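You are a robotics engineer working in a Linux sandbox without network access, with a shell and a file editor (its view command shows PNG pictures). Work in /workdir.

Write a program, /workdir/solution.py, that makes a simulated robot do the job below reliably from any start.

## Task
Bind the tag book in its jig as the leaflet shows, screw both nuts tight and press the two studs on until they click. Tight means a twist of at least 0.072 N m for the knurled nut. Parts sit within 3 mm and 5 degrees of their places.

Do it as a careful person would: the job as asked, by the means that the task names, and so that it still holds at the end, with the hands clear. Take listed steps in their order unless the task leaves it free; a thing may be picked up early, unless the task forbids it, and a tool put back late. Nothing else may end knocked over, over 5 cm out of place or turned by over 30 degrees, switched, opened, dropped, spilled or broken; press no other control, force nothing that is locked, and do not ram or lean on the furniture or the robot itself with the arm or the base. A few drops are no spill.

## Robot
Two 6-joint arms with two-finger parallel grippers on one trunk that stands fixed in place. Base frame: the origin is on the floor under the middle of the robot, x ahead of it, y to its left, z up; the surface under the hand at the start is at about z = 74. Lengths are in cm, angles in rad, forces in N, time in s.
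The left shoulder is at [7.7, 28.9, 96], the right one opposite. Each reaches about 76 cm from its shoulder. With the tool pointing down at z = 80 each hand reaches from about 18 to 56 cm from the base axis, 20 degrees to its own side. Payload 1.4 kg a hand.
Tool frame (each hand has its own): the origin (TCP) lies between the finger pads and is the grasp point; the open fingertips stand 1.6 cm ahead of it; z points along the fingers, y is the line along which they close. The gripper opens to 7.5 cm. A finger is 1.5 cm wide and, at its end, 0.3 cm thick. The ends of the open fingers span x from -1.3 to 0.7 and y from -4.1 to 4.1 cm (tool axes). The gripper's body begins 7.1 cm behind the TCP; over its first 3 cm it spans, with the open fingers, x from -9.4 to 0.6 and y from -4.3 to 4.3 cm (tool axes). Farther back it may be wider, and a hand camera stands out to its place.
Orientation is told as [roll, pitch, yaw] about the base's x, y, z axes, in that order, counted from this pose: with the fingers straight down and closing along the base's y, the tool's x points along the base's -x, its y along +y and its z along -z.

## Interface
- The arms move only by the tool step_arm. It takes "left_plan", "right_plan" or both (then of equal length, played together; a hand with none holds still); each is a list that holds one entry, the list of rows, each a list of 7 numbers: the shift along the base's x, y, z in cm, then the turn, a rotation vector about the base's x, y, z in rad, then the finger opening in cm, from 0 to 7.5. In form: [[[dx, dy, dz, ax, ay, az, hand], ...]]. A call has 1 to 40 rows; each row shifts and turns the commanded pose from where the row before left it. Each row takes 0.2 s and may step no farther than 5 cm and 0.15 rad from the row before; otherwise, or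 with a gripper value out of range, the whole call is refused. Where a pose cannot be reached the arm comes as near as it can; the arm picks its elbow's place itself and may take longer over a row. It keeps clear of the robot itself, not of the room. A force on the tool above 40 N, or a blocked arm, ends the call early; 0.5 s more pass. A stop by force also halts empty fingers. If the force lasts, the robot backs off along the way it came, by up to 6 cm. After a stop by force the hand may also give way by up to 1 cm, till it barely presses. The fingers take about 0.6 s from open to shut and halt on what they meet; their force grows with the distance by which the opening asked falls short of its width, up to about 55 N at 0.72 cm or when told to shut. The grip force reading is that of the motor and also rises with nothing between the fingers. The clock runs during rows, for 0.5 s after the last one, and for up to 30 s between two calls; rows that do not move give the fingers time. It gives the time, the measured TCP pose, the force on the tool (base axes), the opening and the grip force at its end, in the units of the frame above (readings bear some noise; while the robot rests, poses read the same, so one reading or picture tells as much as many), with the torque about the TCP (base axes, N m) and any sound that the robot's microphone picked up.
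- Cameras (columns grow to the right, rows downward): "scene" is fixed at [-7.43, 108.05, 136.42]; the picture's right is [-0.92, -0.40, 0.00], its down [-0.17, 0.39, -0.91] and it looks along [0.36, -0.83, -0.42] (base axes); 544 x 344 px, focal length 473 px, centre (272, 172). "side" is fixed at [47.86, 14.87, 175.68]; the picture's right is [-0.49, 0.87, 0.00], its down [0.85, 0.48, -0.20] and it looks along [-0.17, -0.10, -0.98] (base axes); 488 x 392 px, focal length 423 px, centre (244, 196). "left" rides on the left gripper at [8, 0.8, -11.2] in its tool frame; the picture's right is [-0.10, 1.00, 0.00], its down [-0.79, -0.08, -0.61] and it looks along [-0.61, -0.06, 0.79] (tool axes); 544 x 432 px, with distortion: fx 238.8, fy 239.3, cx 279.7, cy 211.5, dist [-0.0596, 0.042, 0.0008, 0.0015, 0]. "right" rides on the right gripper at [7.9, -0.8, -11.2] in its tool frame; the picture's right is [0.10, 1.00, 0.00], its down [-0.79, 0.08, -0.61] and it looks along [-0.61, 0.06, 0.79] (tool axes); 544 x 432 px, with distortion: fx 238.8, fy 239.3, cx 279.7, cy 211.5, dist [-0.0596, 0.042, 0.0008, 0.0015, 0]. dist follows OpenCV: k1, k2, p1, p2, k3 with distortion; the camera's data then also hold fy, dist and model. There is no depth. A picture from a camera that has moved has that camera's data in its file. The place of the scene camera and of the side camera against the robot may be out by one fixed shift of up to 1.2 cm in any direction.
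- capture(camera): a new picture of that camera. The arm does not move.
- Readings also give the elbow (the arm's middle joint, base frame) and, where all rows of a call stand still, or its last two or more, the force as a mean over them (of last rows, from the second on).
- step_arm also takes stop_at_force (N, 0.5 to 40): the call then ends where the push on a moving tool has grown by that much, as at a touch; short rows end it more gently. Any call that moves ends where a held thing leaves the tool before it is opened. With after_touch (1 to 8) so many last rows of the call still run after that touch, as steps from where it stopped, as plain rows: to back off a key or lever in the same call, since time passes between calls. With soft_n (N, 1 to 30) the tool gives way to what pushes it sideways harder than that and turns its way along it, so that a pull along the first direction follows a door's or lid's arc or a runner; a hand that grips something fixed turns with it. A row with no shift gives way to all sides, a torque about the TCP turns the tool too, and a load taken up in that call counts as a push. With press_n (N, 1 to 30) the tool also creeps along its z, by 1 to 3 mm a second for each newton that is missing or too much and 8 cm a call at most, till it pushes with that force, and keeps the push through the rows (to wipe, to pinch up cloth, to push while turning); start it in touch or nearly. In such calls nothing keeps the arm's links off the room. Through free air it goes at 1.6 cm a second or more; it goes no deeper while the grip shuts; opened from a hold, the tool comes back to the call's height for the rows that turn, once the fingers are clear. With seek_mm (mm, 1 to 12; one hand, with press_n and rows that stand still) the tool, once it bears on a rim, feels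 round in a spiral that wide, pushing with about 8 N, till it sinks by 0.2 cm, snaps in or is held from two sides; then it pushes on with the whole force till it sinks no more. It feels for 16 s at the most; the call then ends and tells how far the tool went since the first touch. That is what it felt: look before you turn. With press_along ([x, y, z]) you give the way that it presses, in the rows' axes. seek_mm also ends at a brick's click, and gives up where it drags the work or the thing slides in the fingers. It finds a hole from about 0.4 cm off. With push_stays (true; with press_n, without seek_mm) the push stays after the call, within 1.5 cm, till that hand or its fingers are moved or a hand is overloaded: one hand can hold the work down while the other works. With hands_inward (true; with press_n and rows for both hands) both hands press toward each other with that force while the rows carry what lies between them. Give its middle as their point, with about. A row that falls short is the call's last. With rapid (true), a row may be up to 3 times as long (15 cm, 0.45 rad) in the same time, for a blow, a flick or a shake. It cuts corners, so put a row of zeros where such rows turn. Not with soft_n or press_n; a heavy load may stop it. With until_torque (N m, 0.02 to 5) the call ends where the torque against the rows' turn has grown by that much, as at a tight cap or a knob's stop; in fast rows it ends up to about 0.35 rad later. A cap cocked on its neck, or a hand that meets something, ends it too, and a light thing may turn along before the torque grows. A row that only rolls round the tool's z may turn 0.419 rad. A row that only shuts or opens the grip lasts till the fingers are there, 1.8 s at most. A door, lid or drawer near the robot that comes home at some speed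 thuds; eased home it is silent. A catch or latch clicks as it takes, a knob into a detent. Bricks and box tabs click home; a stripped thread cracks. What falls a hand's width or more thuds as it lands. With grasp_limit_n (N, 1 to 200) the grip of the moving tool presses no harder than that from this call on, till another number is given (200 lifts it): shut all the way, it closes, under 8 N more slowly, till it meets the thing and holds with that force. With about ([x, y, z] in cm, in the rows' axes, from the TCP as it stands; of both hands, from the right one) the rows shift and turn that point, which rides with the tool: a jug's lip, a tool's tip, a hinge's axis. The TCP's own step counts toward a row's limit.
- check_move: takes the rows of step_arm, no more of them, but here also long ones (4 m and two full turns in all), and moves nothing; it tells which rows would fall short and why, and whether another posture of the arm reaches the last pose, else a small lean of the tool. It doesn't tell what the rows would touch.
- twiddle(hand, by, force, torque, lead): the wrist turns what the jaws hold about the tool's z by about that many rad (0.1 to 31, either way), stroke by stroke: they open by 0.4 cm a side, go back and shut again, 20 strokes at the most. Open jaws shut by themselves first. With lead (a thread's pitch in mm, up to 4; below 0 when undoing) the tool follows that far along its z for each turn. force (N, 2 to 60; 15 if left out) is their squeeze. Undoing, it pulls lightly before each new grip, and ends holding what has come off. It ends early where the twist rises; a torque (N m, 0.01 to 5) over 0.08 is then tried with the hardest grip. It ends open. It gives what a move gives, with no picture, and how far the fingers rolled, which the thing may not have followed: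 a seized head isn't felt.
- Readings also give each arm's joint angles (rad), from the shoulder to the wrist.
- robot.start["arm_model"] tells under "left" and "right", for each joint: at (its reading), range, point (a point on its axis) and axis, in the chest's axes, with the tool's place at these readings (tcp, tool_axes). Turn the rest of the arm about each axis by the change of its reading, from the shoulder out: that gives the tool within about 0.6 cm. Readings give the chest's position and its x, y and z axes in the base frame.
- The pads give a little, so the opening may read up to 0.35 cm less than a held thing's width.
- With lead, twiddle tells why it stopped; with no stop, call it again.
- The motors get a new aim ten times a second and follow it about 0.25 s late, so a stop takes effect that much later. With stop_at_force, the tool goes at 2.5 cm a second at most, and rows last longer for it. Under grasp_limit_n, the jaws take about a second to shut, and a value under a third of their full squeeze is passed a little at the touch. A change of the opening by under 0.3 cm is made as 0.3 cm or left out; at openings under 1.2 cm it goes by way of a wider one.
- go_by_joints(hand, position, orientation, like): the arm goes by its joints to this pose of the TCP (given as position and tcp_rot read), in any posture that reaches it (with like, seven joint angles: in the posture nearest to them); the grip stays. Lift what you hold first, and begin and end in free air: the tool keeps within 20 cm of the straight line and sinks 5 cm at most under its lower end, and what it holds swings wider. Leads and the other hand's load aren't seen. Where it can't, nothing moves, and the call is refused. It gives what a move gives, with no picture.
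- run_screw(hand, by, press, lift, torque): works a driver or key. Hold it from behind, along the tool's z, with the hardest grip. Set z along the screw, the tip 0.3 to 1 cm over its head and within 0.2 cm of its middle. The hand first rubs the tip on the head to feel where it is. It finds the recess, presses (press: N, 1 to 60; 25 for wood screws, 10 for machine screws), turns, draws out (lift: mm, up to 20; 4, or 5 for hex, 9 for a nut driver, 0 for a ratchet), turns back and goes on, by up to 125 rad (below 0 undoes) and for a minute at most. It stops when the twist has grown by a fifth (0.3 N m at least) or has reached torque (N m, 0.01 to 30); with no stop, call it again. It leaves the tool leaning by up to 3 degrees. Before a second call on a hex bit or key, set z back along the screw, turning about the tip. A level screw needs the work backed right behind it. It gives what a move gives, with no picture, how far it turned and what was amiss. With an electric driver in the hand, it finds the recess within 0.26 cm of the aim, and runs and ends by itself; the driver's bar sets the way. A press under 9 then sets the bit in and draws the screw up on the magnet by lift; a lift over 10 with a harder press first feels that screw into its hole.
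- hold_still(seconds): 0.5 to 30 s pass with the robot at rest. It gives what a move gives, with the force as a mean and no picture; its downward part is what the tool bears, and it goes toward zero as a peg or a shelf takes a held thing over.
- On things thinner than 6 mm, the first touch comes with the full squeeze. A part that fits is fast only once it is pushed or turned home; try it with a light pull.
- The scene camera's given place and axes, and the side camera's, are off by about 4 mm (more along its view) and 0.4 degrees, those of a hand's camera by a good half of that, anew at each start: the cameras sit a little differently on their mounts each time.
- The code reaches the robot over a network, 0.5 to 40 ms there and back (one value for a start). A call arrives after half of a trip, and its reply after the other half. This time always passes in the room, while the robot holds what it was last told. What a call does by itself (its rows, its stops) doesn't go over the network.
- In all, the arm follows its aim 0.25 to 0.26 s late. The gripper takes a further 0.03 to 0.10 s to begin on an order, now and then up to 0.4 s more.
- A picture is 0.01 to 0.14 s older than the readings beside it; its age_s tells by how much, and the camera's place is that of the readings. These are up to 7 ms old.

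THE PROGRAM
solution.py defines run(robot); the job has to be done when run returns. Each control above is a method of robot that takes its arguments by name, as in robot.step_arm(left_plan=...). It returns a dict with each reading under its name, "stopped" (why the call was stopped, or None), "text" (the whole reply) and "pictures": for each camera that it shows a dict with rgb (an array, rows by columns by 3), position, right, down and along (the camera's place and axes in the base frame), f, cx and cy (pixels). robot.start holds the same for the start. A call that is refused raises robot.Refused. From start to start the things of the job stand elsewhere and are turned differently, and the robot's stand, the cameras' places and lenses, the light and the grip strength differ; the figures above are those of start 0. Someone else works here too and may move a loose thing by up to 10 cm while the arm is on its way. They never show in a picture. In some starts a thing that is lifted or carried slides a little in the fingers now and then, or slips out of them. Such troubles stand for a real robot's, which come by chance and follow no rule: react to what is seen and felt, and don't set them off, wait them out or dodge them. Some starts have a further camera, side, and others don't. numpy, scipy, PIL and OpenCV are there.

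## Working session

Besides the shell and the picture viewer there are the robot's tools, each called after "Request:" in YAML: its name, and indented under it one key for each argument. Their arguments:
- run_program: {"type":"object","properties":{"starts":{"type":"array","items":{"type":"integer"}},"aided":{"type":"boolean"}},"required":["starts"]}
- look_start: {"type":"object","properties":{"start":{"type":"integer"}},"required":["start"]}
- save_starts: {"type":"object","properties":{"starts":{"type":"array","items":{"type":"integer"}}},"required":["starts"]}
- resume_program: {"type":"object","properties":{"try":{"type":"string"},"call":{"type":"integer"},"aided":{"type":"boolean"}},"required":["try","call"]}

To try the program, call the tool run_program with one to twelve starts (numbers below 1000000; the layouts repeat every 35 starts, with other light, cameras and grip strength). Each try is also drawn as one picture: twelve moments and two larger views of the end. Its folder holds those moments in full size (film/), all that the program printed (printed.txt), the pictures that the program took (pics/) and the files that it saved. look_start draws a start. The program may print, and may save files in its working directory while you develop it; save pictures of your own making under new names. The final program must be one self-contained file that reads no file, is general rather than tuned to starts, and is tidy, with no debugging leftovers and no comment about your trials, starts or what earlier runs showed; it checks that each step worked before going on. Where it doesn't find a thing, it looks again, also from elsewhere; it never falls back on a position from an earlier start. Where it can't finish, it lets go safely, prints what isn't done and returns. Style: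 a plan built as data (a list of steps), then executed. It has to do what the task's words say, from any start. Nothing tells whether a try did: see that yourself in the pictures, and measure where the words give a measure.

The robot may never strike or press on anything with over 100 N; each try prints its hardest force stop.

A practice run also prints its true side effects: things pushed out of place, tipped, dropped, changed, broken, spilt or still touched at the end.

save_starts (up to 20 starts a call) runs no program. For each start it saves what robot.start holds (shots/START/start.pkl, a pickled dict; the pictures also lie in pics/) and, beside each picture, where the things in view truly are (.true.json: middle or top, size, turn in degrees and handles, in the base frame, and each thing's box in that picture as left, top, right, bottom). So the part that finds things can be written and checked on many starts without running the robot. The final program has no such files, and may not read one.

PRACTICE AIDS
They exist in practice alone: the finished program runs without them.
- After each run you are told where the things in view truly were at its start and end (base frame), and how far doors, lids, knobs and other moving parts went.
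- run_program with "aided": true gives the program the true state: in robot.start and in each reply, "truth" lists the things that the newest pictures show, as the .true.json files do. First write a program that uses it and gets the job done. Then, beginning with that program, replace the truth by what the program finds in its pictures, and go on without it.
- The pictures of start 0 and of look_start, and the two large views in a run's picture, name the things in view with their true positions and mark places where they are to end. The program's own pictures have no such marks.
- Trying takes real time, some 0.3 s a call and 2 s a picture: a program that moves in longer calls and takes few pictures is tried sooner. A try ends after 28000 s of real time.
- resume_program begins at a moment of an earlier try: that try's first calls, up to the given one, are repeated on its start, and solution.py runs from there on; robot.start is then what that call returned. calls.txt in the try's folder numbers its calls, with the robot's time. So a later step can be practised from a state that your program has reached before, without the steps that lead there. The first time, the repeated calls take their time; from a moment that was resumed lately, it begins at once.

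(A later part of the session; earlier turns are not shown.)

```bash
cd /workdir; ls; wc -l src/*; cat src/00_head.py src/10_geometry.py src/20_shapes.py src/25_kinds.py
```

```text
__pycache__
build.sh
exp
old
pics
runs
shots
solution.py
src
start0
tools
v
    8 src/00_head.py
   77 src/10_geometry.py
  172 src/20_shapes.py
   72 src/25_kinds.py
  236 src/30_picture.py
  241 src/40_arm.py
   40 src/45_grasps.py
  281 src/50_hand.py
  468 src/60_job.py
 1595 total
"""Bind the tag book."""
from functools import partial
from itertools import takewhile

import cv2
import numpy as np
from scipy.optimize import least_squares
from scipy.spatial.transform import Rotation


# ---------------------------------------------------------------- geometry

X, Y, Z = np.eye(3)
DOWN = np.diag([-1.0, 1.0, -1.0])       # tool axes with the fingers straight down


def rotation(vector):
    return cv2.Rodrigues(np.asarray(vector, float).reshape(3, 1))[0]


def rotation_vector(matrix):
    return Rotation.from_matrix(matrix).as_rotvec()


def frame(origin=(0, 0, 0), axes=np.eye(3)):
    pose = np.eye(4)
    pose[:3, :3], pose[:3, 3] = axes, origin
    return pose


def upright(origin, yaw=0.0):
    return frame(origin, rotation(yaw * Z))


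def inverse(pose):
    return frame(-pose[:3, :3].T @ pose[:3, 3], pose[:3, :3].T)


def carry(pose, points):
    return np.asarray(points, float) @ pose[:3, :3].T + pose[:3, 3]


def nudge(twist):
    """The small motion for a twist (shift, then rotation vector)."""
    return frame(twist[:3], rotation(twist[3:]))


def twist_of(pose):
    return np.r_[pose[:3, 3], rotation_vector(pose[:3, :3])]


def shifted(pose, by):
    return frame(pose[:3, 3] + by, pose[:3, :3])


def difference(goal, pose):
    """Shift and turn, in the common outer axes, that take pose to goal."""
    return np.r_[goal[:3, 3] - pose[:3, 3], rotation_vector(goal[:3, :3] @ pose[:3, :3].T)]


def between(first, second, share):
    step = share * difference(second, first)
    return frame(first[:3, 3] + step[:3], rotation(step[3:]) @ first[:3, :3])


def yaw_of(pose):
    return np.arctan2(pose[1, 0] - pose[0, 1], pose[0, 0] + pose[1, 1])


def lean_of(pose):
    return np.arccos(np.clip(pose[2, 2], -1, 1))


def levelled(pose):
    """A pose set upright, unless it clearly leans."""
    return pose if lean_of(pose) > 0.08 else upright(pose[:3, 3], yaw_of(pose))


def unit(vectors):
    return vectors / (np.linalg.norm(vectors, axis=-1, keepdims=True) + 1e-12)


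def attitude(yaw, tilt):
    """Tool axes: tilted about the closing line (positive raises the camera), then turned about the vertical."""
    return rotation(yaw * Z) @ rotation(tilt * Y) @ DOWN


# ---------------------------------------------------------------- shapes
# An edge is sampled as rows of (point, direction).

def line(start, end, spacing=0.25):
    start, end = np.array(start, float), np.array(end, float)
    length = np.linalg.norm(end - start)
    margin = min(0.2, length / 3) / length
    shares = np.linspace(margin, 1 - margin, max(2, int(length / spacing)))[:, None]
    return np.hstack([start + shares * (end - start), 0 * shares + unit(end - start)])


def oval(x, y, z, half_x, half_y=None, count=24):
    half_y = half_y or half_x
    angle = (np.arange(count) + 0.5) * 2 * np.pi / count
    along = unit(np.c_[-half_x * np.sin(angle), half_y * np.cos(angle), 0 * angle])
    return np.c_[x + half_x * np.cos(angle), y + half_y * np.sin(angle), z + 0 * angle, along]


class Prism:
    """An upright convex solid; its corners run anticlockwise."""

    def __init__(self, corners, foot, top, show=("top", "foot")):
        self.corners, self.foot, self.top, self.show = np.array(corners, float), foot, top, show
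        ahead = np.roll(self.corners, -1, axis=0)
        outward = unit((ahead - self.corners)[:, ::-1] * [1, -1])
        self.normals = np.vstack([np.c_[outward, np.zeros(len(outward))], Z, -Z])
        self.levels = np.r_[(outward * self.corners).sum(1), top, -foot]
        sides = [line([*a, top], [*b, top]) for a, b in zip(self.corners, ahead) if show]
        self.rim = np.vstack(sides) if sides else np.zeros((0, 6))

    def hides(self, points, eye, margin):
        """Which points the solid, grown by margin, hides from the eye."""
        room = self.levels + margin - self.normals @ eye
        rate = (points - eye) @ self.normals.T
        with np.errstate(divide="ignore", invalid="ignore"):
            share = room / rate
        enter = np.where(rate < 0, share, 0).max(1)
        leave = np.where(rate >= 0, share, 1).min(1)
        return enter < np.minimum(leave, 1)

    def edges(self, eye, focal):
        """The edges that face the eye and stand apart from each other in its picture."""
        sight = eye - self.rim[:, :3]
        distance = np.linalg.norm(sight, axis=1)
        outward = np.cross(self.rim[:, 3:], Z)
        side_px = (self.top - self.foot) * focal * (sight * outward).sum(1) / distance ** 2
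        found = [self.rim[(side_px < 0.4) | (side_px > 2.5)]] if "top" in self.show else []
        if "foot" in self.show:
            found.append(self.rim[side_px > 2.5] - [0, 0, self.top - self.foot, 0, 0, 0])
        return found


class Drum(Prism):
    """An upright cylinder; its brim is the near half of its top edge."""

    def __init__(self, x, y, radius, foot, top, show=("top", "foot", "flanks")):
        super().__init__(oval(x, y, 0, radius, count=16)[:, :2], foot, top, ())
        self.middle, self.radius, self.show = np.array([x, y]), radius, show
        self.rim = oval(x, y, top, radius, count=32)

    def edges(self, eye, focal):
        found = super().edges(eye, focal)
        towards = eye[:2] - self.middle
        if "brim" in self.show:
            found.append(self.rim[(self.rim[:, :2] - self.middle) @ towards > 0])
        away = np.linalg.norm(towards)
        if "flanks" in self.show and away > 0.25 * abs(eye[2] - self.top) + self.radius:
            for angle in np.arctan2(towards[1], towards[0]) + np.arccos(self.radius / away) * np.array([1, -1]):
                x, y = self.middle + self.radius * np.array([np.cos(angle), np.sin(angle)])
                found.append(line([x, y, self.foot], [x, y, self.top], 0.15))
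        return found


class Dome:
    """The cap of a ball on the upright axis."""

    def __init__(self, radius, foot, top):
        self.foot, self.ball = foot, (radius ** 2 + (top - foot) ** 2) / (2 * (top - foot))
        self.middle, self.rim = (top - self.ball) * Z, oval(0, 0, foot, radius, count=32)

    def hides(self, points, eye, margin):
        sight = unit(eye - points)
        along = np.maximum(0, ((self.middle - points) * sight).sum(1))
        nearest = points + along[:, None] * sight
        return (np.linalg.norm(nearest - self.middle, axis=1) < self.ball + margin / 6) & (nearest[:, 2] > self.foot)

    def edges(self, eye, focal):
        sight, share = unit(eye - self.middle), self.ball / np.linalg.norm(eye - self.middle)
        across = unit(np.cross(Z, sight))
        axes = np.array([across, np.cross(sight, across), sight])
        ring = oval(0, 0, share * self.ball, self.ball * np.sqrt(1 - share ** 2), count=40)
        ring = np.hstack([self.middle + ring[:, :3] @ axes, ring[:, 3:] @ axes])
        return [self.rim, ring[ring[:, 2] > self.foot]]


def block(x0, x1, y0, y1, foot, top, show=("top", "foot")):
    return Prism([(x0, y0), (x1, y0), (x1, y1), (x0, y1)], foot, top, show)


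class Shape:
    """Solids and flat marks that move as one."""

    def __init__(self, solids, marks=()):
        self.solids, self.marks = list(solids), list(marks)
        self.middle = solids[0].rim[:, :3].mean(0)

    def hides(self, points, eye, margin):
        return np.any([solid.hides(points, eye, margin) for solid in self.solids], axis=0)

    def edges(self, eye, focal):
        found = np.vstack([edge for solid in self.solids for edge in solid.edges(eye, focal)] + self.marks)
        return found[~self.hides(found[:, :3], eye, -0.03)]


# Frames: the jig's origin is on its plate midway between the posts; that of a page or bar is on its underside
# midway between the holes; y points from the tag's tip to its holes. Round parts have it in the middle of the foot.
TABLE, TRAY, PLATE = 74.0, 74.6, 75.4
POST_X, POST_TOP, THREAD = 1.9, 5.7, 0.9
BACK, SHEET, BAR, WIDTH, LENGTH = 0.4, 0.3, 0.8, 5.6, 12.4
MIDDLE_PIN, TIP_PIN, PIN_TOP = -5.0, -9.2, 0.9
TAG = [(-2.8, 0.9), (-2.8, -10.3), (-1.6, -11.5), (1.6, -11.5), (2.8, -10.3), (2.8, 0.9)]


def holes(z):
    return [oval(x, 0, z, 0.27, count=12) for x in (-POST_X, POST_X)]


def button(z):
    return Drum(0, -9.1, 1.1, z, z + 0.74, ("top",))


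JIG = Shape([block(-4.6, 4.6, -13.5, 2.9, -1.04, 0),
             block(2.85, 3.4, -8.8, -0.8, 0, 0.32, ("top",)), block(-3.4, -2.85, -8.8, -0.8, 0, 0.32, ("top",)),
             block(-1.4, 1.4, 0.95, 1.52, 0, 0.32, ("top",)), block(-1.4, 1.4, -12.12, -11.55, 0, 0.32, ("top",)),
             Prism(TAG, 0, BACK, ()), button(BACK)]
            + [Drum(x, 0, 0.23, BACK, POST_TOP - 0.15, ("flanks",)) for x in (-POST_X, POST_X)],
            [oval(0, -5.0, BACK, 2.0, 1.3, 40)])
PAGE = Shape([Prism(TAG, 0, SHEET), button(SHEET)], holes(SHEET))
COVER = Shape([Prism(TAG, 0, SHEET)] + [Drum(0, y, 0.24, SHEET, 0.8, ("flanks",)) for y in (MIDDLE_PIN, TIP_PIN)],
              holes(SHEET) + [oval(x, TIP_PIN, SHEET, 0.66, count=16) for x in (-1.5, 1.5)]
              + [oval(1.53 * np.cos(a), MIDDLE_PIN + 1.53 * np.sin(a), SHEET, 0.2, count=6)
                 for a in np.arange(16) * np.pi / 8])
SPACER = Shape([block(-2.8, 2.8, -0.7, 0.7, 0, BAR)], holes(BAR))
NUT = Shape([Drum(0, 0, 0.75, 0, 1.14, ("foot", "flanks")), Dome(0.75, 1.14, 1.53)])
ROSE = Shape([Drum(0, 0, 1.26, 0, 0.92, ("brim", "foot", "flanks"))])
JEWEL = Shape([Drum(0, 0, 0.9, 0, 0.81, ("foot", "flanks")), Dome(0.745, 0.81, 1.45)])

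# A finger's outline in the tool frame, y counted outward from its pad: down its back, over its tip, up its slant.
FINGER = np.array([(0.64, 1.80, -3.74), (0.65, 1.13, -2.17), (0.63, 0.74, -1.21), (0.62, 0.53, 0.08),
                   (0.63, 0.25, 1.53), (0.54, 0.02, 1.55), (-0.39, 0.01, 1.52), (-0.64, 0.01, 1.38),
                   (-1.68, 0.00, 0.16), (-2.59, 0.06, -0.83), (-4.12, 0.17, -2.53)])
FINGER_ROOT = np.array([(0.65, 3.0, -6.0), (0.65, 3.0, -7.3), (0.65, 0.0, -7.3), (-7.0, 0.0, -5.6)])
GRIPPER_BODY = np.array([(0.7, -9.0, -6.3), (0.7, 9.0, -6.3), (-9.0, 9.0, -7.0), (-9.0, -9.0, -7.0),
                         (-4.0, -9.0, -14.0), (-4.0, 9.0, -14.0)])


def finger_points(points, opening, side):
    return (points + [0, opening / 2, 0]) * [1, side, 1]


class Fingers:
    """The outline of both fingers as the hand's own camera sees it."""

    def __init__(self, opening):
        chains = [finger_points(FINGER, opening, side) for side in (-1, 1)]
        self.outline = np.vstack([line(a, b, 0.15) for chain in chains for a, b in zip(chain, chain[1:])])
        self.middle = np.zeros(3)

    def edges(self, eye, focal):
        return self.outline


# ---------------------------------------------------------------- kinds of thing

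CELL = 0.25                             # of the plan views in which things are looked for
SHADOW = np.array([0, 0, 0.7])          # how much lower a tint may be under the hand


def tints(rgb):
    """Redness, blueness and brightness, on scales that a change of light only shifts."""
    logs = np.log(np.maximum(rgb, 0) + 8.0)
    return np.stack([logs[..., 0] - logs[..., 1], logs[..., 2] - logs[..., 1], logs.mean(-1)], -1)


def edge_field(image):
    """Which way edges run in an image, as the two parts of the doubled angle, and how strong they are."""
    x, y = (np.atleast_3d(cv2.Sobel(image.astype(np.float32), -1, *order)) / 8 for order in ((1, 0), (0, 1)))
    return np.sum([x * x - y * y, 2 * x * y, x * x + y * y], axis=-1)


def disc(radius, y=0.0):
    return oval(0, y, 0, radius)[:, :2]


class Kind:
    """A kind of thing. Its face is an outline seen from above, less a gap. Its tint, counted from the table's,
    lies in three ranges. sure is the share of its edges that a picture must back."""

    def __init__(self, name, shape, ranges, height, width, outline=None, gap=None, sure=0.76):
        self.name, self.shape, self.height, self.width, self.sure = name, shape, height, width, sure
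        self.tint, self.leeway = np.mean(ranges, axis=1), np.ptp(ranges, axis=1) / 2
        self.round = outline is None
        self.outline, self.gap = disc(width / 2) if self.round else np.array(outline), gap
        self.middle = np.r_[(self.outline.min(0) + self.outline.max(0)) / 2, 0]
        self.radius = np.linalg.norm(self.outline - self.middle[:2], axis=1).max()
        cells = np.argwhere(self.stencil(0)[0])
        self.face = np.c_[(cells - cells.max(0) / 2 - cells.min(0) / 2) * CELL + self.middle[:2], [height] * len(cells)]

    def likeness(self, tint):
        """From 0 to 1, for the tints of single pixels."""
        return np.exp(-0.5 * (((tint - self.tint) / np.hypot(0.04, 0.65 * self.leeway)) ** 2).sum(-1))

    def stencil(self, yaw):
        """Weights for the cells of a plan view: on the face, in a band round it, and two for its rim's edge field."""
        half = int(self.radius / CELL) + 5
        whole, gap = np.zeros((2, 2 * half + 1, 2 * half + 1), np.float32)
        for corners, image in ((self.outline, whole), (self.gap, gap)):
            if corners is not None:
                cells = (corners - self.middle[:2]) @ rotation(yaw * Z)[:2, :2].T / CELL + half
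                cv2.fillPoly(image, [np.round(16 * cells[:, ::-1]).astype(np.int32)], 1, shift=4)
        narrow, wide = (cv2.getStructuringElement(cv2.MORPH_ELLIPSE, (size, size)) for size in (3, 9))
        face, band = cv2.erode(whole * (1 - gap), narrow), cv2.dilate(whole, wide) - cv2.dilate(whole, narrow)
        *rim, strength = edge_field(cv2.GaussianBlur(whole, (0, 0), 1))
        return face / face.sum(), band / band.sum(), rim / strength.sum()


def page(name, *ranges):
    return Kind(name, PAGE, ranges, SHEET, WIDTH, TAG, disc(1.1, -9.1), sure=0.8)


BINDING_JIG = Kind("jig", JIG, [(-0.24, -0.03), (0.1, 0.32), (-1.0, -0.1)], 0, 9.2, JIG.solids[0].corners,
                   np.array(TAG), sure=0.5)
SPACER_BAR = Kind("spacer bar", SPACER, [(-0.02, 0.34), (-0.17, 0.26), (-2.1, -0.3)], BAR, WIDTH,
                  SPACER.solids[0].corners, sure=0.7)
PINK_PAGE = page("pink page", (0.08, 0.34), (0.15, 0.32), (-0.7, 0.45))
CREAM_PAGE = page("cream page", (-0.16, 0.03), (-0.02, 0.12), (-0.6, 0.55))
GOLD_PAGE = page("gold page", (0.04, 0.2), (-0.5, -0.22), (-1.0, 0.3))
FRONT_COVER = Kind("front cover", COVER, [(-0.88, -0.45), (0.08, 0.28), (-1.3, 0.1)], SHEET, WIDTH, TAG, sure=0.6)
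KNURLED_NUT = Kind("nut", NUT, [(0.0, 0.24), (-0.65, -0.14), (-1.5, 0.25)], 1.14, 1.5, sure=0.7)
ROSE_STUD = Kind("rose stud", ROSE, [(0.45, 0.98), (0.04, 0.34), (-2.1, -0.5)], 0.92, 2.8, sure=0.45)
JEWEL_STUD = Kind("jewel stud", JEWEL, [(-0.45, -0.05), (0.35, 0.85), (-1.8, -0.05)], 1.1, 1.8, sure=0.45)
PARTS = [SPACER_BAR, PINK_PAGE, CREAM_PAGE, GOLD_PAGE, FRONT_COVER, KNURLED_NUT, ROSE_STUD, JEWEL_STUD]
```

```bash
cd /workdir; cat src/60_job.py
```

```text
# ---------------------------------------------------------------- the job

CLOSED = BACK + 4 * BAR + 3 * SHEET     # the height of the front cover's underside
CERTAIN = 0.62                          # the share of the book's outline that a picture must back
SEATED = 0.45                           # a part that looks higher than this is held up
TURN = 2 * np.pi
RELAY = np.array([-13, -6.5, TABLE - PLATE])    # where one hand lays a part down for the other, in the jig's frame
VIEWPOINTS = [(-12, 26, -10), (-2, 26, -10), (-12, 0, -10), (-12, 0, 20), (-12, 20, 20), (-12, 34, 5), (-2, 0, -10),
              (-2, 16, -10)]            # ahead of the jig, toward the hand's own side, and the tool's tilt
FREE_RUN = 5.6 * TURN                   # a nut surely turns this far before it meets the cover


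def table_spots(kind):
    """Poses for a part on the free table before the jig."""
    return [upright(RELAY + aside * Y, turn) @ frame(-kind.middle) for aside in (0, -4)
            for turn in np.radians([0] if kind.round else [0, -12, 12, -25, 25])]


def search_offsets(kind):
    """Where to try a fit, counted from where the pictures put it; they are least sure along the line of sight."""
    if kind.round:
        offsets = [(0, 0), (-0.11, 0), (0.11, 0), (0, 0.11), (0, -0.11), (-0.22, 0), (0.22, 0)]
    else:
        offsets = [(0, 0)] + [(radius * np.sin(angle), radius * np.cos(angle)) for radius, count in ((0.11, 4), (0.2, 6))
                              for angle in TURN * np.arange(count) / count]
    return [frame([x, y, 0]) for x, y in [(0, 0)] * 2 + offsets]


class OutOfReach(Interrupted):
    """No posture of the arms serves."""


class Sighting:
    """A part that was seen lying at a pose, counted from where the jig first stood."""

    def __init__(self, kind, pose, backed):
        self.kind, self.pose, self.backed = kind, pose, backed

    def covers(self, other):
        middle = carry(inverse(self.pose) @ other.pose, other.kind.middle)[:2]
        return cv2.pointPolygonTest(self.kind.outline.astype(np.float32), middle.tolist(), True) > -0.6

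    def overlaps(self, other):
        return self.covers(other) or other.covers(self)


class Job:
    """One hand works at the book. The other passes it the parts that it cannot reach, by way of the table."""

    def __init__(self, robot):
        self.worker, self.helper = Hand(robot, "left"), Hand(robot, "right")
        self.loose = []                 # sightings of the parts that lie about
        self.bound = []                 # (kind, pose in the jig's frame) of the parts in the book
        self.hunts, self.troubled = 0, False

    def other(self, hand):
        return self.helper if hand is self.worker else self.worker

    def use(self, hand):
        self.other(hand).park()
        return hand

    def book(self, hand):
        """The shapes of the book so far, with their poses."""
        return [(kind.shape, hand.jig @ pose) for kind, pose in self.bound]

    def fixtures(self, hand):
        return [(JIG, hand.jig)] + self.book(hand)

    def easiest(self, planner, *arguments):
        """What a planner gives with the least strain on the arms' reach that will do."""
        for strain in (0, 0.06, 0.11, 0.16, 0.2, 0.25, 0.33):
            self.worker.strain = self.helper.strain = strain
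            plan = planner(*arguments)
            if plan:
                return plan
        raise OutOfReach("no posture of the arms reaches there")

    def get_ready(self):
        for hand in (self.helper, self.worker):
            if hand.home is None:
                self.use(hand).find_jig()
                for viewpoint in VIEWPOINTS[:2]:
                    self.survey(hand, *viewpoint, PARTS)

    # ---- finding parts

    def survey(self, hand, ahead, aside, tilt, kinds):
        """Note the loose parts seen from a viewpoint."""
        x, y = carry(hand.home, BINDING_JIG.middle)[:2]
        self.use(hand).stand_at([x + ahead, y + aside * hand.outward, 96], 0, tilt)
        picture, area = hand.look(), (x - 30, x + 16, hand.pose[1, 3] - 28, hand.pose[1, 3] + 28)
        for kind in kinds:
            for fit in picture.search(kind, area, TRAY + 0.4 * (kind.height == SHEET), self.fixtures(hand)):
                self.remember(hand, kind, fit.pose, fit.backed)

    def remember(self, hand, kind, pose, backed=2.0):
        """Note a part, unless the book or a part that was seen better explains the sight."""
        x, y, _ = carry(inverse(hand.jig) @ pose, kind.middle)
        new = Sighting(kind, inverse(hand.home) @ levelled(pose), backed)
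        rivals = [seen for seen in self.loose if seen.overlaps(new)]
        if not (abs(x) < 4 and -13 < y < 2.5) and all(backed > rival.backed for rival in rivals):
            self.loose = [seen for seen in self.loose if seen not in rivals] + [new]

    def sightings(self, kind):
        return [seen for seen in self.loose if seen.kind is kind]

    def hunt(self, kind, first):
        """Look round, with this hand first and each time from other places, till one more part of a kind is noted."""
        known, shift, self.hunts = len(self.sightings(kind)), (0, 3, -3)[self.hunts % 3], self.hunts + 1
        for hand in (first, self.other(first)):
            for ahead, aside, tilt in VIEWPOINTS:
                self.survey(hand, ahead + shift, aside + shift, tilt, [kind])
                if len(self.sightings(kind)) > known:
                    return

    def whereabouts(self, kind):
        """Take a sighting from the notes: the best one, but first one that is in the way of passing parts over."""
        for _ in range(2):
            if not self.sightings(kind):
                self.hunt(kind, self.worker)
        if not self.sightings(kind):
            raise Interrupted(f"no {kind.name} is to be seen")
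        best = max(self.sightings(kind),
                   key=lambda seen: seen.backed + (np.linalg.norm(carry(seen.pose, kind.middle) - RELAY) < 12))
        self.loose.remove(best)
        return best.pose

    # ---- fetching parts

    def plan_fetch(self, kind, place, usable):
        """The hand, the part's pose and the grasp to take it with, and where to lay it down if it must be;
        None if it is out of reach."""
        near, grasps = (carry(place, kind.middle) - BINDING_JIG.middle)[1] * self.worker.outward > -10, usable()
        for grasp in grasps if near else ():
            pose = self.worker.workable(kind, self.worker.home @ place, grasp)
            if pose is not None:
                return self.worker, pose, grasp, None
        spots = [spot for spot in table_spots(kind) if any(
            self.worker.workable(kind, self.worker.home @ spot, grasp, trays=1.5) is not None for grasp in grasps)]
        for hand in (self.worker, self.helper) if near else (self.helper, self.worker):
            for grasp in carrying_grasps(kind):
                pose = hand.workable(kind, hand.home @ place, grasp)
                for spot in spots if pose is not None else ():
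                    laid = hand.workable(kind, hand.home @ spot, grasp)
                    if laid is not None:
                        return hand, pose, grasp, laid
        return None

    def fetch(self, kind, usable):
        """Get a part of this kind into the worker's fingers, in one of the grasps that usable lists."""
        for _ in range(8):
            try:
                hand, pose, grasp, spot = self.easiest(self.plan_fetch, kind, self.whereabouts(kind), usable)
            except OutOfReach:
                continue
            found = self.use(hand).approach(kind, pose, grasp, self.fixtures(hand))
            if found is None:
                self.hunt(kind, hand)
                continue
            if np.linalg.norm(difference(found, pose) * [1, 1, 1, 8, 8, 8]) > 2.5:
                self.remember(hand, kind, found)
                continue
            hand.pick(kind, found, grasp, self.fixtures(hand))
            if spot is None:
                return
            hand.put(spot)
            self.remember(hand, kind, spot)
        raise Interrupted(f"the {kind.name} could not be picked up")

    # ---- work at the book

    def line_up(self, base, pose, others):
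        """Look at the part in the fingers and at a shape under it. Gives that shape's pose."""
        hand = self.worker
        picture = hand.look()
        hand.check_load(picture)
        fit = picture.refit(base, pose, others + [(hand.load.shape, hand.pose @ hand.held)])
        if fit.backed < CERTAIN:
            raise Interrupted("the book is not where it was")
        return fit.pose

    def hover(self, base, pose, others, place):
        """Bring the held part just over a place on a shape. Gives the shape's pose, and the tool's for that place."""
        hand = self.worker
        for last in (False, False, False, True):
            pose = self.line_up(base, pose, others)
            goal = pose @ place @ inverse(hand.held)
            if last or np.linalg.norm(difference(shifted(goal, 0.5 * Z), hand.pose) * [1, 1, 0.7, 6, 6, 4]) < 0.48:
                return pose, goal
            hand.slide(shifted(goal, 0.5 * Z))

    def set_on(self, base, pose, others, place):
        """Fit the held part over what stands up from a shape; place is its pose there as it first touches.
        Gives the shape's pose as last seen."""
        hand = self.worker
        goal = pose @ place @ inverse(hand.held)
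        hand.travel(shifted(goal, (TRAVEL - goal[2, 3]) * Z))
        for count, offset in enumerate(search_offsets(hand.load)):
            pose, goal = self.hover(base, pose, others, place @ offset)
            if self.slips_on(goal, base, pose, others, place) if hand.load.round else hand.peck(goal, 3, 3 * count):
                return pose
            hand.hoist(goal[2, 3] + 0.6)
        raise Interrupted(f"the {hand.load.name} does not go on")

    def slips_on(self, goal, base, pose, others, place):
        """Bear down on a nut or stud and see whether it sinks over its post or pin, or rests on the top."""
        hand = self.worker
        if hand.pose[2, 3] < goal[2, 3] + 0.4:
            hand.hoist(goal[2, 3] + 0.6)
        hand.take_aim(goal)
        hand.hoist(goal[2, 3] - 0.5)
        for push in (3, 5):
            hand.bear(goal, -push * Z)
            x, y, z = (inverse(self.line_up(base, pose, others) @ place) @ hand.pose @ hand.held)[:3, 3]
            note("sits", at=np.array([x, y, z]), entered=-0.6 < z < -0.2)
            if not -0.25 < z < -0.04:
                break
        if -0.2 < z < 0.35 and np.hypot(x, y) < 0.7:
            hand.correct_range(z - 0.02)
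        return -0.6 < z <= -0.2 and np.hypot(x, y) < 0.45

    def inspect(self, kind, seat, grasp, highest):
        """Look for a part at its seat in the book, or held up above it. Gives how far above, or None."""
        hand = self.use(self.worker)
        view = hand.jig @ seat @ grasp
        view = shifted(view, (TRAVEL - view[2, 3]) * Z)
        if kind.round:
            hand.stand_at(carry(hand.jig @ seat, [-3, 0, 7]), np.degrees(yaw_of(hand.jig @ seat)), -15)
        elif np.linalg.norm(difference(view, hand.pose)[:3]) > 1.5 or hand.grip < kind.width:
            hand.travel(view, grip=OPEN)
        picture = hand.look()
        jig = picture.refit(JIG, hand.jig, self.book(hand) + [(kind.shape, hand.jig @ seat)])
        if jig.backed < CERTAIN:
            hand.find_jig()
            raise Interrupted("the jig is not where it was")
        hand.jig, best = jig.pose, Fit(seat)
        spread = [0.1, 0.1, 0.4, 0.002, 0.002, 0.002] if kind.round else [0.1, 0.1, 0.4, 0.06, 0.03, 0.03]
        for height in np.arange(seat[2, 3], highest + 0.1, 0.3):
            raised = hand.jig @ shifted(seat, (height - seat[2, 3]) * Z)
            fit = picture.fit(kind.shape, raised, spread, 2, [(JIG, hand.jig)], tries=2)
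            if fit.backed > best.backed + 0.03 and picture.resembles(kind, fit.pose):
                best = fit
        astray = (inverse(hand.jig @ seat) @ best.pose)[:3, 3]
        note("confirm", name=kind.name, astray=twist_of(inverse(hand.jig @ seat) @ best.pose), backed=(jig.backed, best.backed))
        return astray[2] if best.backed > min(0.55, kind.sure) and np.hypot(*astray[:2]) < 0.35 else None

    def confirm(self, kind, seat, grasp):
        """Count a part to the book if it is seen at its seat."""
        height = self.inspect(kind, seat, grasp, seat[2, 3] + 0.6)
        if height is None or height > SEATED:
            raise Interrupted(f"the {kind.name} does not sit where it should")
        self.bound.append((kind, seat))

    def regrasp(self, kind, pose, grasp):
        """Take hold of a part that is on its post or pin already."""
        hand = self.worker
        hand.travel(shifted(pose @ grasp, 2 * Z), grip=min(OPEN, kind.width + 1.4))
        hand.engaged = True
        hand.take_hold(kind, pose, grasp, ())

    # ---- pages and bars

    def threading_grasps(self, kind, seat):
        hand = self.worker
        return [grasp for grasp in fitting_grasps(kind)
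                if hand.can_work(hand.jig @ seat @ grasp, hand.jig @ frame((POST_TOP + 0.6) * Z) @ grasp)]

    def thread(self, kind):
        """Thread a page or bar onto the posts and lay it on the stack."""
        hand, seat = self.worker, frame((BACK + sum(other.height for other, _ in self.bound)) * Z)
        usable = partial(self.threading_grasps, kind, seat)
        grasp = self.easiest(usable)[0]
        height = self.inspect(kind, seat, grasp, POST_TOP) if self.troubled else None
        if height is None:
            self.fetch(kind, usable)
        elif height > SEATED:
            self.regrasp(kind, hand.jig @ shifted(seat, height * Z), grasp)
        if hand.load:
            grasp = inverse(hand.held)
            self.lower(seat)
        self.confirm(kind, seat, grasp)

    def lower(self, seat):
        """Work the held page or bar over the posts' ends and their shoulders, down to its seat."""
        hand, shoulder = self.worker, frame((POST_TOP - THREAD) * Z)
        for _ in range(5):
            if not hand.engaged:
                hand.jig = self.set_on(JIG, hand.jig, self.book(hand), frame(POST_TOP * Z))
            goal = hand.jig @ shoulder @ inverse(hand.held)
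            hand.engaged = hand.pose[2, 3] < goal[2, 3] - 0.3 or hand.peck(goal, 12)
            if hand.engaged:
                break
            hand.hoist(goal[2, 3] + THREAD + 0.6)
        else:
            raise Interrupted(f"the {hand.load.name} sticks on the posts")
        goal = shifted(hand.jig @ seat @ inverse(hand.held), 0.3 * Z)
        if goal[2, 3] < hand.pose[2, 3]:
            hand.slide(goal, speed=0.6, free=False)
        hand.let_go()

    # ---- nuts

    def trimmings(self):
        """The shapes on the front cover, with their poses."""
        return [(kind.shape, self.worker.jig @ pose) for kind, pose in self.bound if kind.round]

    def sweep(self, position, grasp):
        """The least and greatest yaw of a nut at this position between which a grasp can turn it, if wide enough."""
        hand = self.worker
        middle, ends = yaw_of(hand.facing(position)), []
        for way in (-1, 1):
            turns = middle + way * np.radians(np.arange(0, 91, 10))
            ends += list(takewhile(lambda turn: hand.can_work(upright(position + Z / 2, turn) @ grasp), turns))[-1:]
        return ends if ends and np.ptp(ends) > 0.8 else None

    def screwing_grasps(self, position):
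        sweeps = [(self.sweep(position, grasp), grasp) for grasp in fitting_grasps(KNURLED_NUT)]
        spans = [(min(np.ptp(ends), 2.0), grasp) for ends, grasp in sweeps if ends]
        return [grasp for _, grasp in sorted(spans, key=lambda span: -span[0])]

    def screw(self, x):
        """Set a nut on the post at x and screw it down tight."""
        hand, seat = self.worker, frame([x, 0, CLOSED + SHEET])
        position = (hand.jig @ seat)[:3, 3]
        grasps = self.easiest(self.screwing_grasps, position)
        seat = inverse(hand.jig) @ hand.facing(position)
        height = self.inspect(KNURLED_NUT, seat, grasps[0], POST_TOP) if self.troubled else None
        if height is None:
            self.fetch(KNURLED_NUT, lambda: grasps)
            least, greatest = self.easiest(self.sweep, position, hand.grasp)
            cover = hand.jig @ frame(CLOSED * Z)
            place = upright([x, 0, POST_TOP - CLOSED], (least + 3 * greatest) / 4 - yaw_of(cover))
            cover = self.set_on(COVER, cover, self.trimmings(), place)
            hand.engaged = True
            self.tighten(carry(cover, [x, 0, SHEET]), FREE_RUN)
        else:
            self.regrasp(KNURLED_NUT, hand.jig @ shifted(seat, height * Z), grasps[0])
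            self.tighten(hand.source[:3, 3] - height * Z, 0)
        hand.let_go()
        self.confirm(KNURLED_NUT, seat, hand.grasp)

    def tighten(self, centre, slack):
        """Turn the nut down: in whole strokes for its slack, then bit by bit till its twist has clearly risen above
        what the arm needs while the nut runs freely."""
        hand, felt, idle = self.worker, 0.0, 0.11
        least, greatest = self.easiest(self.sweep, centre, hand.grasp)
        nut = hand.pose @ hand.held
        yaw = yaw_of(nut)
        tool = upright([*centre[:2], nut[2, 3]], yaw) @ inverse(hand.held)
        steadying = 7 * unit(carry(hand.jig, [0, -1.5, 0]) - centre - Z)         # holds the book down in its jig
        while felt < 0.14:
            if slack < -8 * TURN:
                raise Interrupted("the nut does not get tight")
            if yaw < least + 0.15:
                hand.release()
                tool, yaw = hand.turn(upright(centre + 0.1 * Z, yaw) @ hand.grasp, centre, greatest - yaw), greatest
                hand.settle(tool, 0.22, 0.2, 3)
                hand.shut()
            step = min(yaw - least, max(slack, 0.2))
            force = -3 * Z if slack > 0 else steadying
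            tool, yaw, slack = hand.turn(tool, centre, -step, force=force), yaw - step, slack - step
            felt = max(0.0, felt + hand.twist - idle - 0.045) * (slack < 0)
            idle += 0.15 * min(hand.twist - idle, 0.04)
            note("probe", twist=hand.twist, felt=felt, idle=idle, slack=slack, yaw=yaw, miss=difference(hand.pose, tool), lag=hand.aim - hand.joints, truth=peek(hand) if yaw < least + 0.15 and slack < 2 or felt >= 0.14 else None)
        hand.turn(tool, centre, 0.06, force=steadying)

    # ---- studs

    def pressing_grasps(self, kind, seat):
        hand = self.worker
        poses = [hand.facing((hand.jig @ seat)[:3, 3] + height * Z) for height in (0, 2.5)]
        return [grasp for grasp in fitting_grasps(kind) if hand.can_work(*(pose @ grasp for pose in poses))]

    def press(self, kind, y):
        """Set a stud on the pin at y and press it till it clicks."""
        seat = frame([0, y, CLOSED + SHEET])
        self.worker, self.helper = sorted((self.worker, self.helper),
                                          key=lambda hand: np.linalg.norm((hand.home @ seat)[:3, 3] - hand.points[0]))
        hand = self.worker
        grasps = self.easiest(self.pressing_grasps, kind, seat)
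        seat = inverse(hand.jig) @ hand.facing((hand.jig @ seat)[:3, 3])
        height = self.inspect(kind, seat, grasps[0], CLOSED + PIN_TOP) if self.troubled else None
        if height is None:
            self.fetch(kind, lambda: grasps)
            cover, hand.clicks = hand.jig @ frame(CLOSED * Z), 0
            cover = self.set_on(COVER, cover, self.trimmings(), upright([0, y, PIN_TOP], yaw_of(seat)))
            hand.engaged = True
            self.push_home(cover @ upright([0, y, SHEET], yaw_of(seat)) @ inverse(hand.held))
        elif not hand.clicks:
            self.regrasp(kind, hand.jig @ shifted(seat, height * Z), grasps[0])
            self.push_home(shifted(hand.pose, -height * Z))
        self.confirm(kind, seat, hand.grasp)

    def push_home(self, goal):
        """Push harder and harder till the stud clicks; a slant toward the fingers' own line spares the wrist."""
        hand = self.worker
        for push in (6, 11, 15, 18, 21, 24):
            if not hand.clicks:
                hand.bear(goal, push * (0.45 * goal[:3, 2] * [1, 1, 0] - Z))
                note("press", push=push, heard=hand.reply.get("heard"), miss=difference(hand.pose, goal))
        if not hand.clicks:
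            raise Interrupted(f"the {hand.load.name} does not click")
        hand.let_go()

    # ---- trouble

    def recover(self):
        """Empty both hands safely: a part that is on its post stays there, any other goes back where it lay."""
        for hand in (self.worker, self.helper):
            kind = None if hand.engaged else hand.load
            hand.relax()
            hand.send([], still=2)
            if kind:
                if hand.holds() and np.linalg.norm(difference(hand.source @ hand.grasp, hand.pose)[:3]) > 1:
                    hand.put(hand.source)
                self.remember(hand, kind, hand.source)
            hand.let_go()

    def withdraw(self):
        self.recover()
        self.helper.park()
        self.worker.park()

    def attempt(self, text, action, arguments):
        """Do a step, clearing up and trying again after trouble. Tells whether it was done."""
        self.troubled = False
        for _ in range(8):
            try:
                if self.troubled:
                    self.recover()
                action(self, *arguments)
                return True
            except (Interrupted, self.worker.robot.Refused) as trouble:
                print(f"While trying to {text}: {trouble}")
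                note("trouble", text=str(trouble))
                self.troubled = True
        return False


PLAN = [
    ("find the jig and the parts", Job.get_ready),
    ("thread the first spacer bar", Job.thread, SPACER_BAR),
    ("thread the pink page", Job.thread, PINK_PAGE),
    ("thread the second spacer bar", Job.thread, SPACER_BAR),
    ("thread the cream page", Job.thread, CREAM_PAGE),
    ("thread the third spacer bar", Job.thread, SPACER_BAR),
    ("thread the gold page", Job.thread, GOLD_PAGE),
    ("thread the fourth spacer bar", Job.thread, SPACER_BAR),
    ("thread the front cover", Job.thread, FRONT_COVER),
    ("screw the far nut tight", Job.screw, POST_X),
    ("screw the near nut tight", Job.screw, -POST_X),
    ("press on the rose stud", Job.press, ROSE_STUD, MIDDLE_PIN),
    ("press on the jewel stud", Job.press, JEWEL_STUD, TIP_PIN),
    ("take the hands clear", Job.withdraw),
]


def run(robot):
    job = Job(robot)
    for index, (text, action, *arguments) in enumerate(PLAN):
        if not job.attempt(text, action, arguments):
            print("Not done:", "; ".join(step[0] for step in PLAN[index:]))
            job.attempt("let go", Job.withdraw, ())
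            return
    print("The book is bound.")
```

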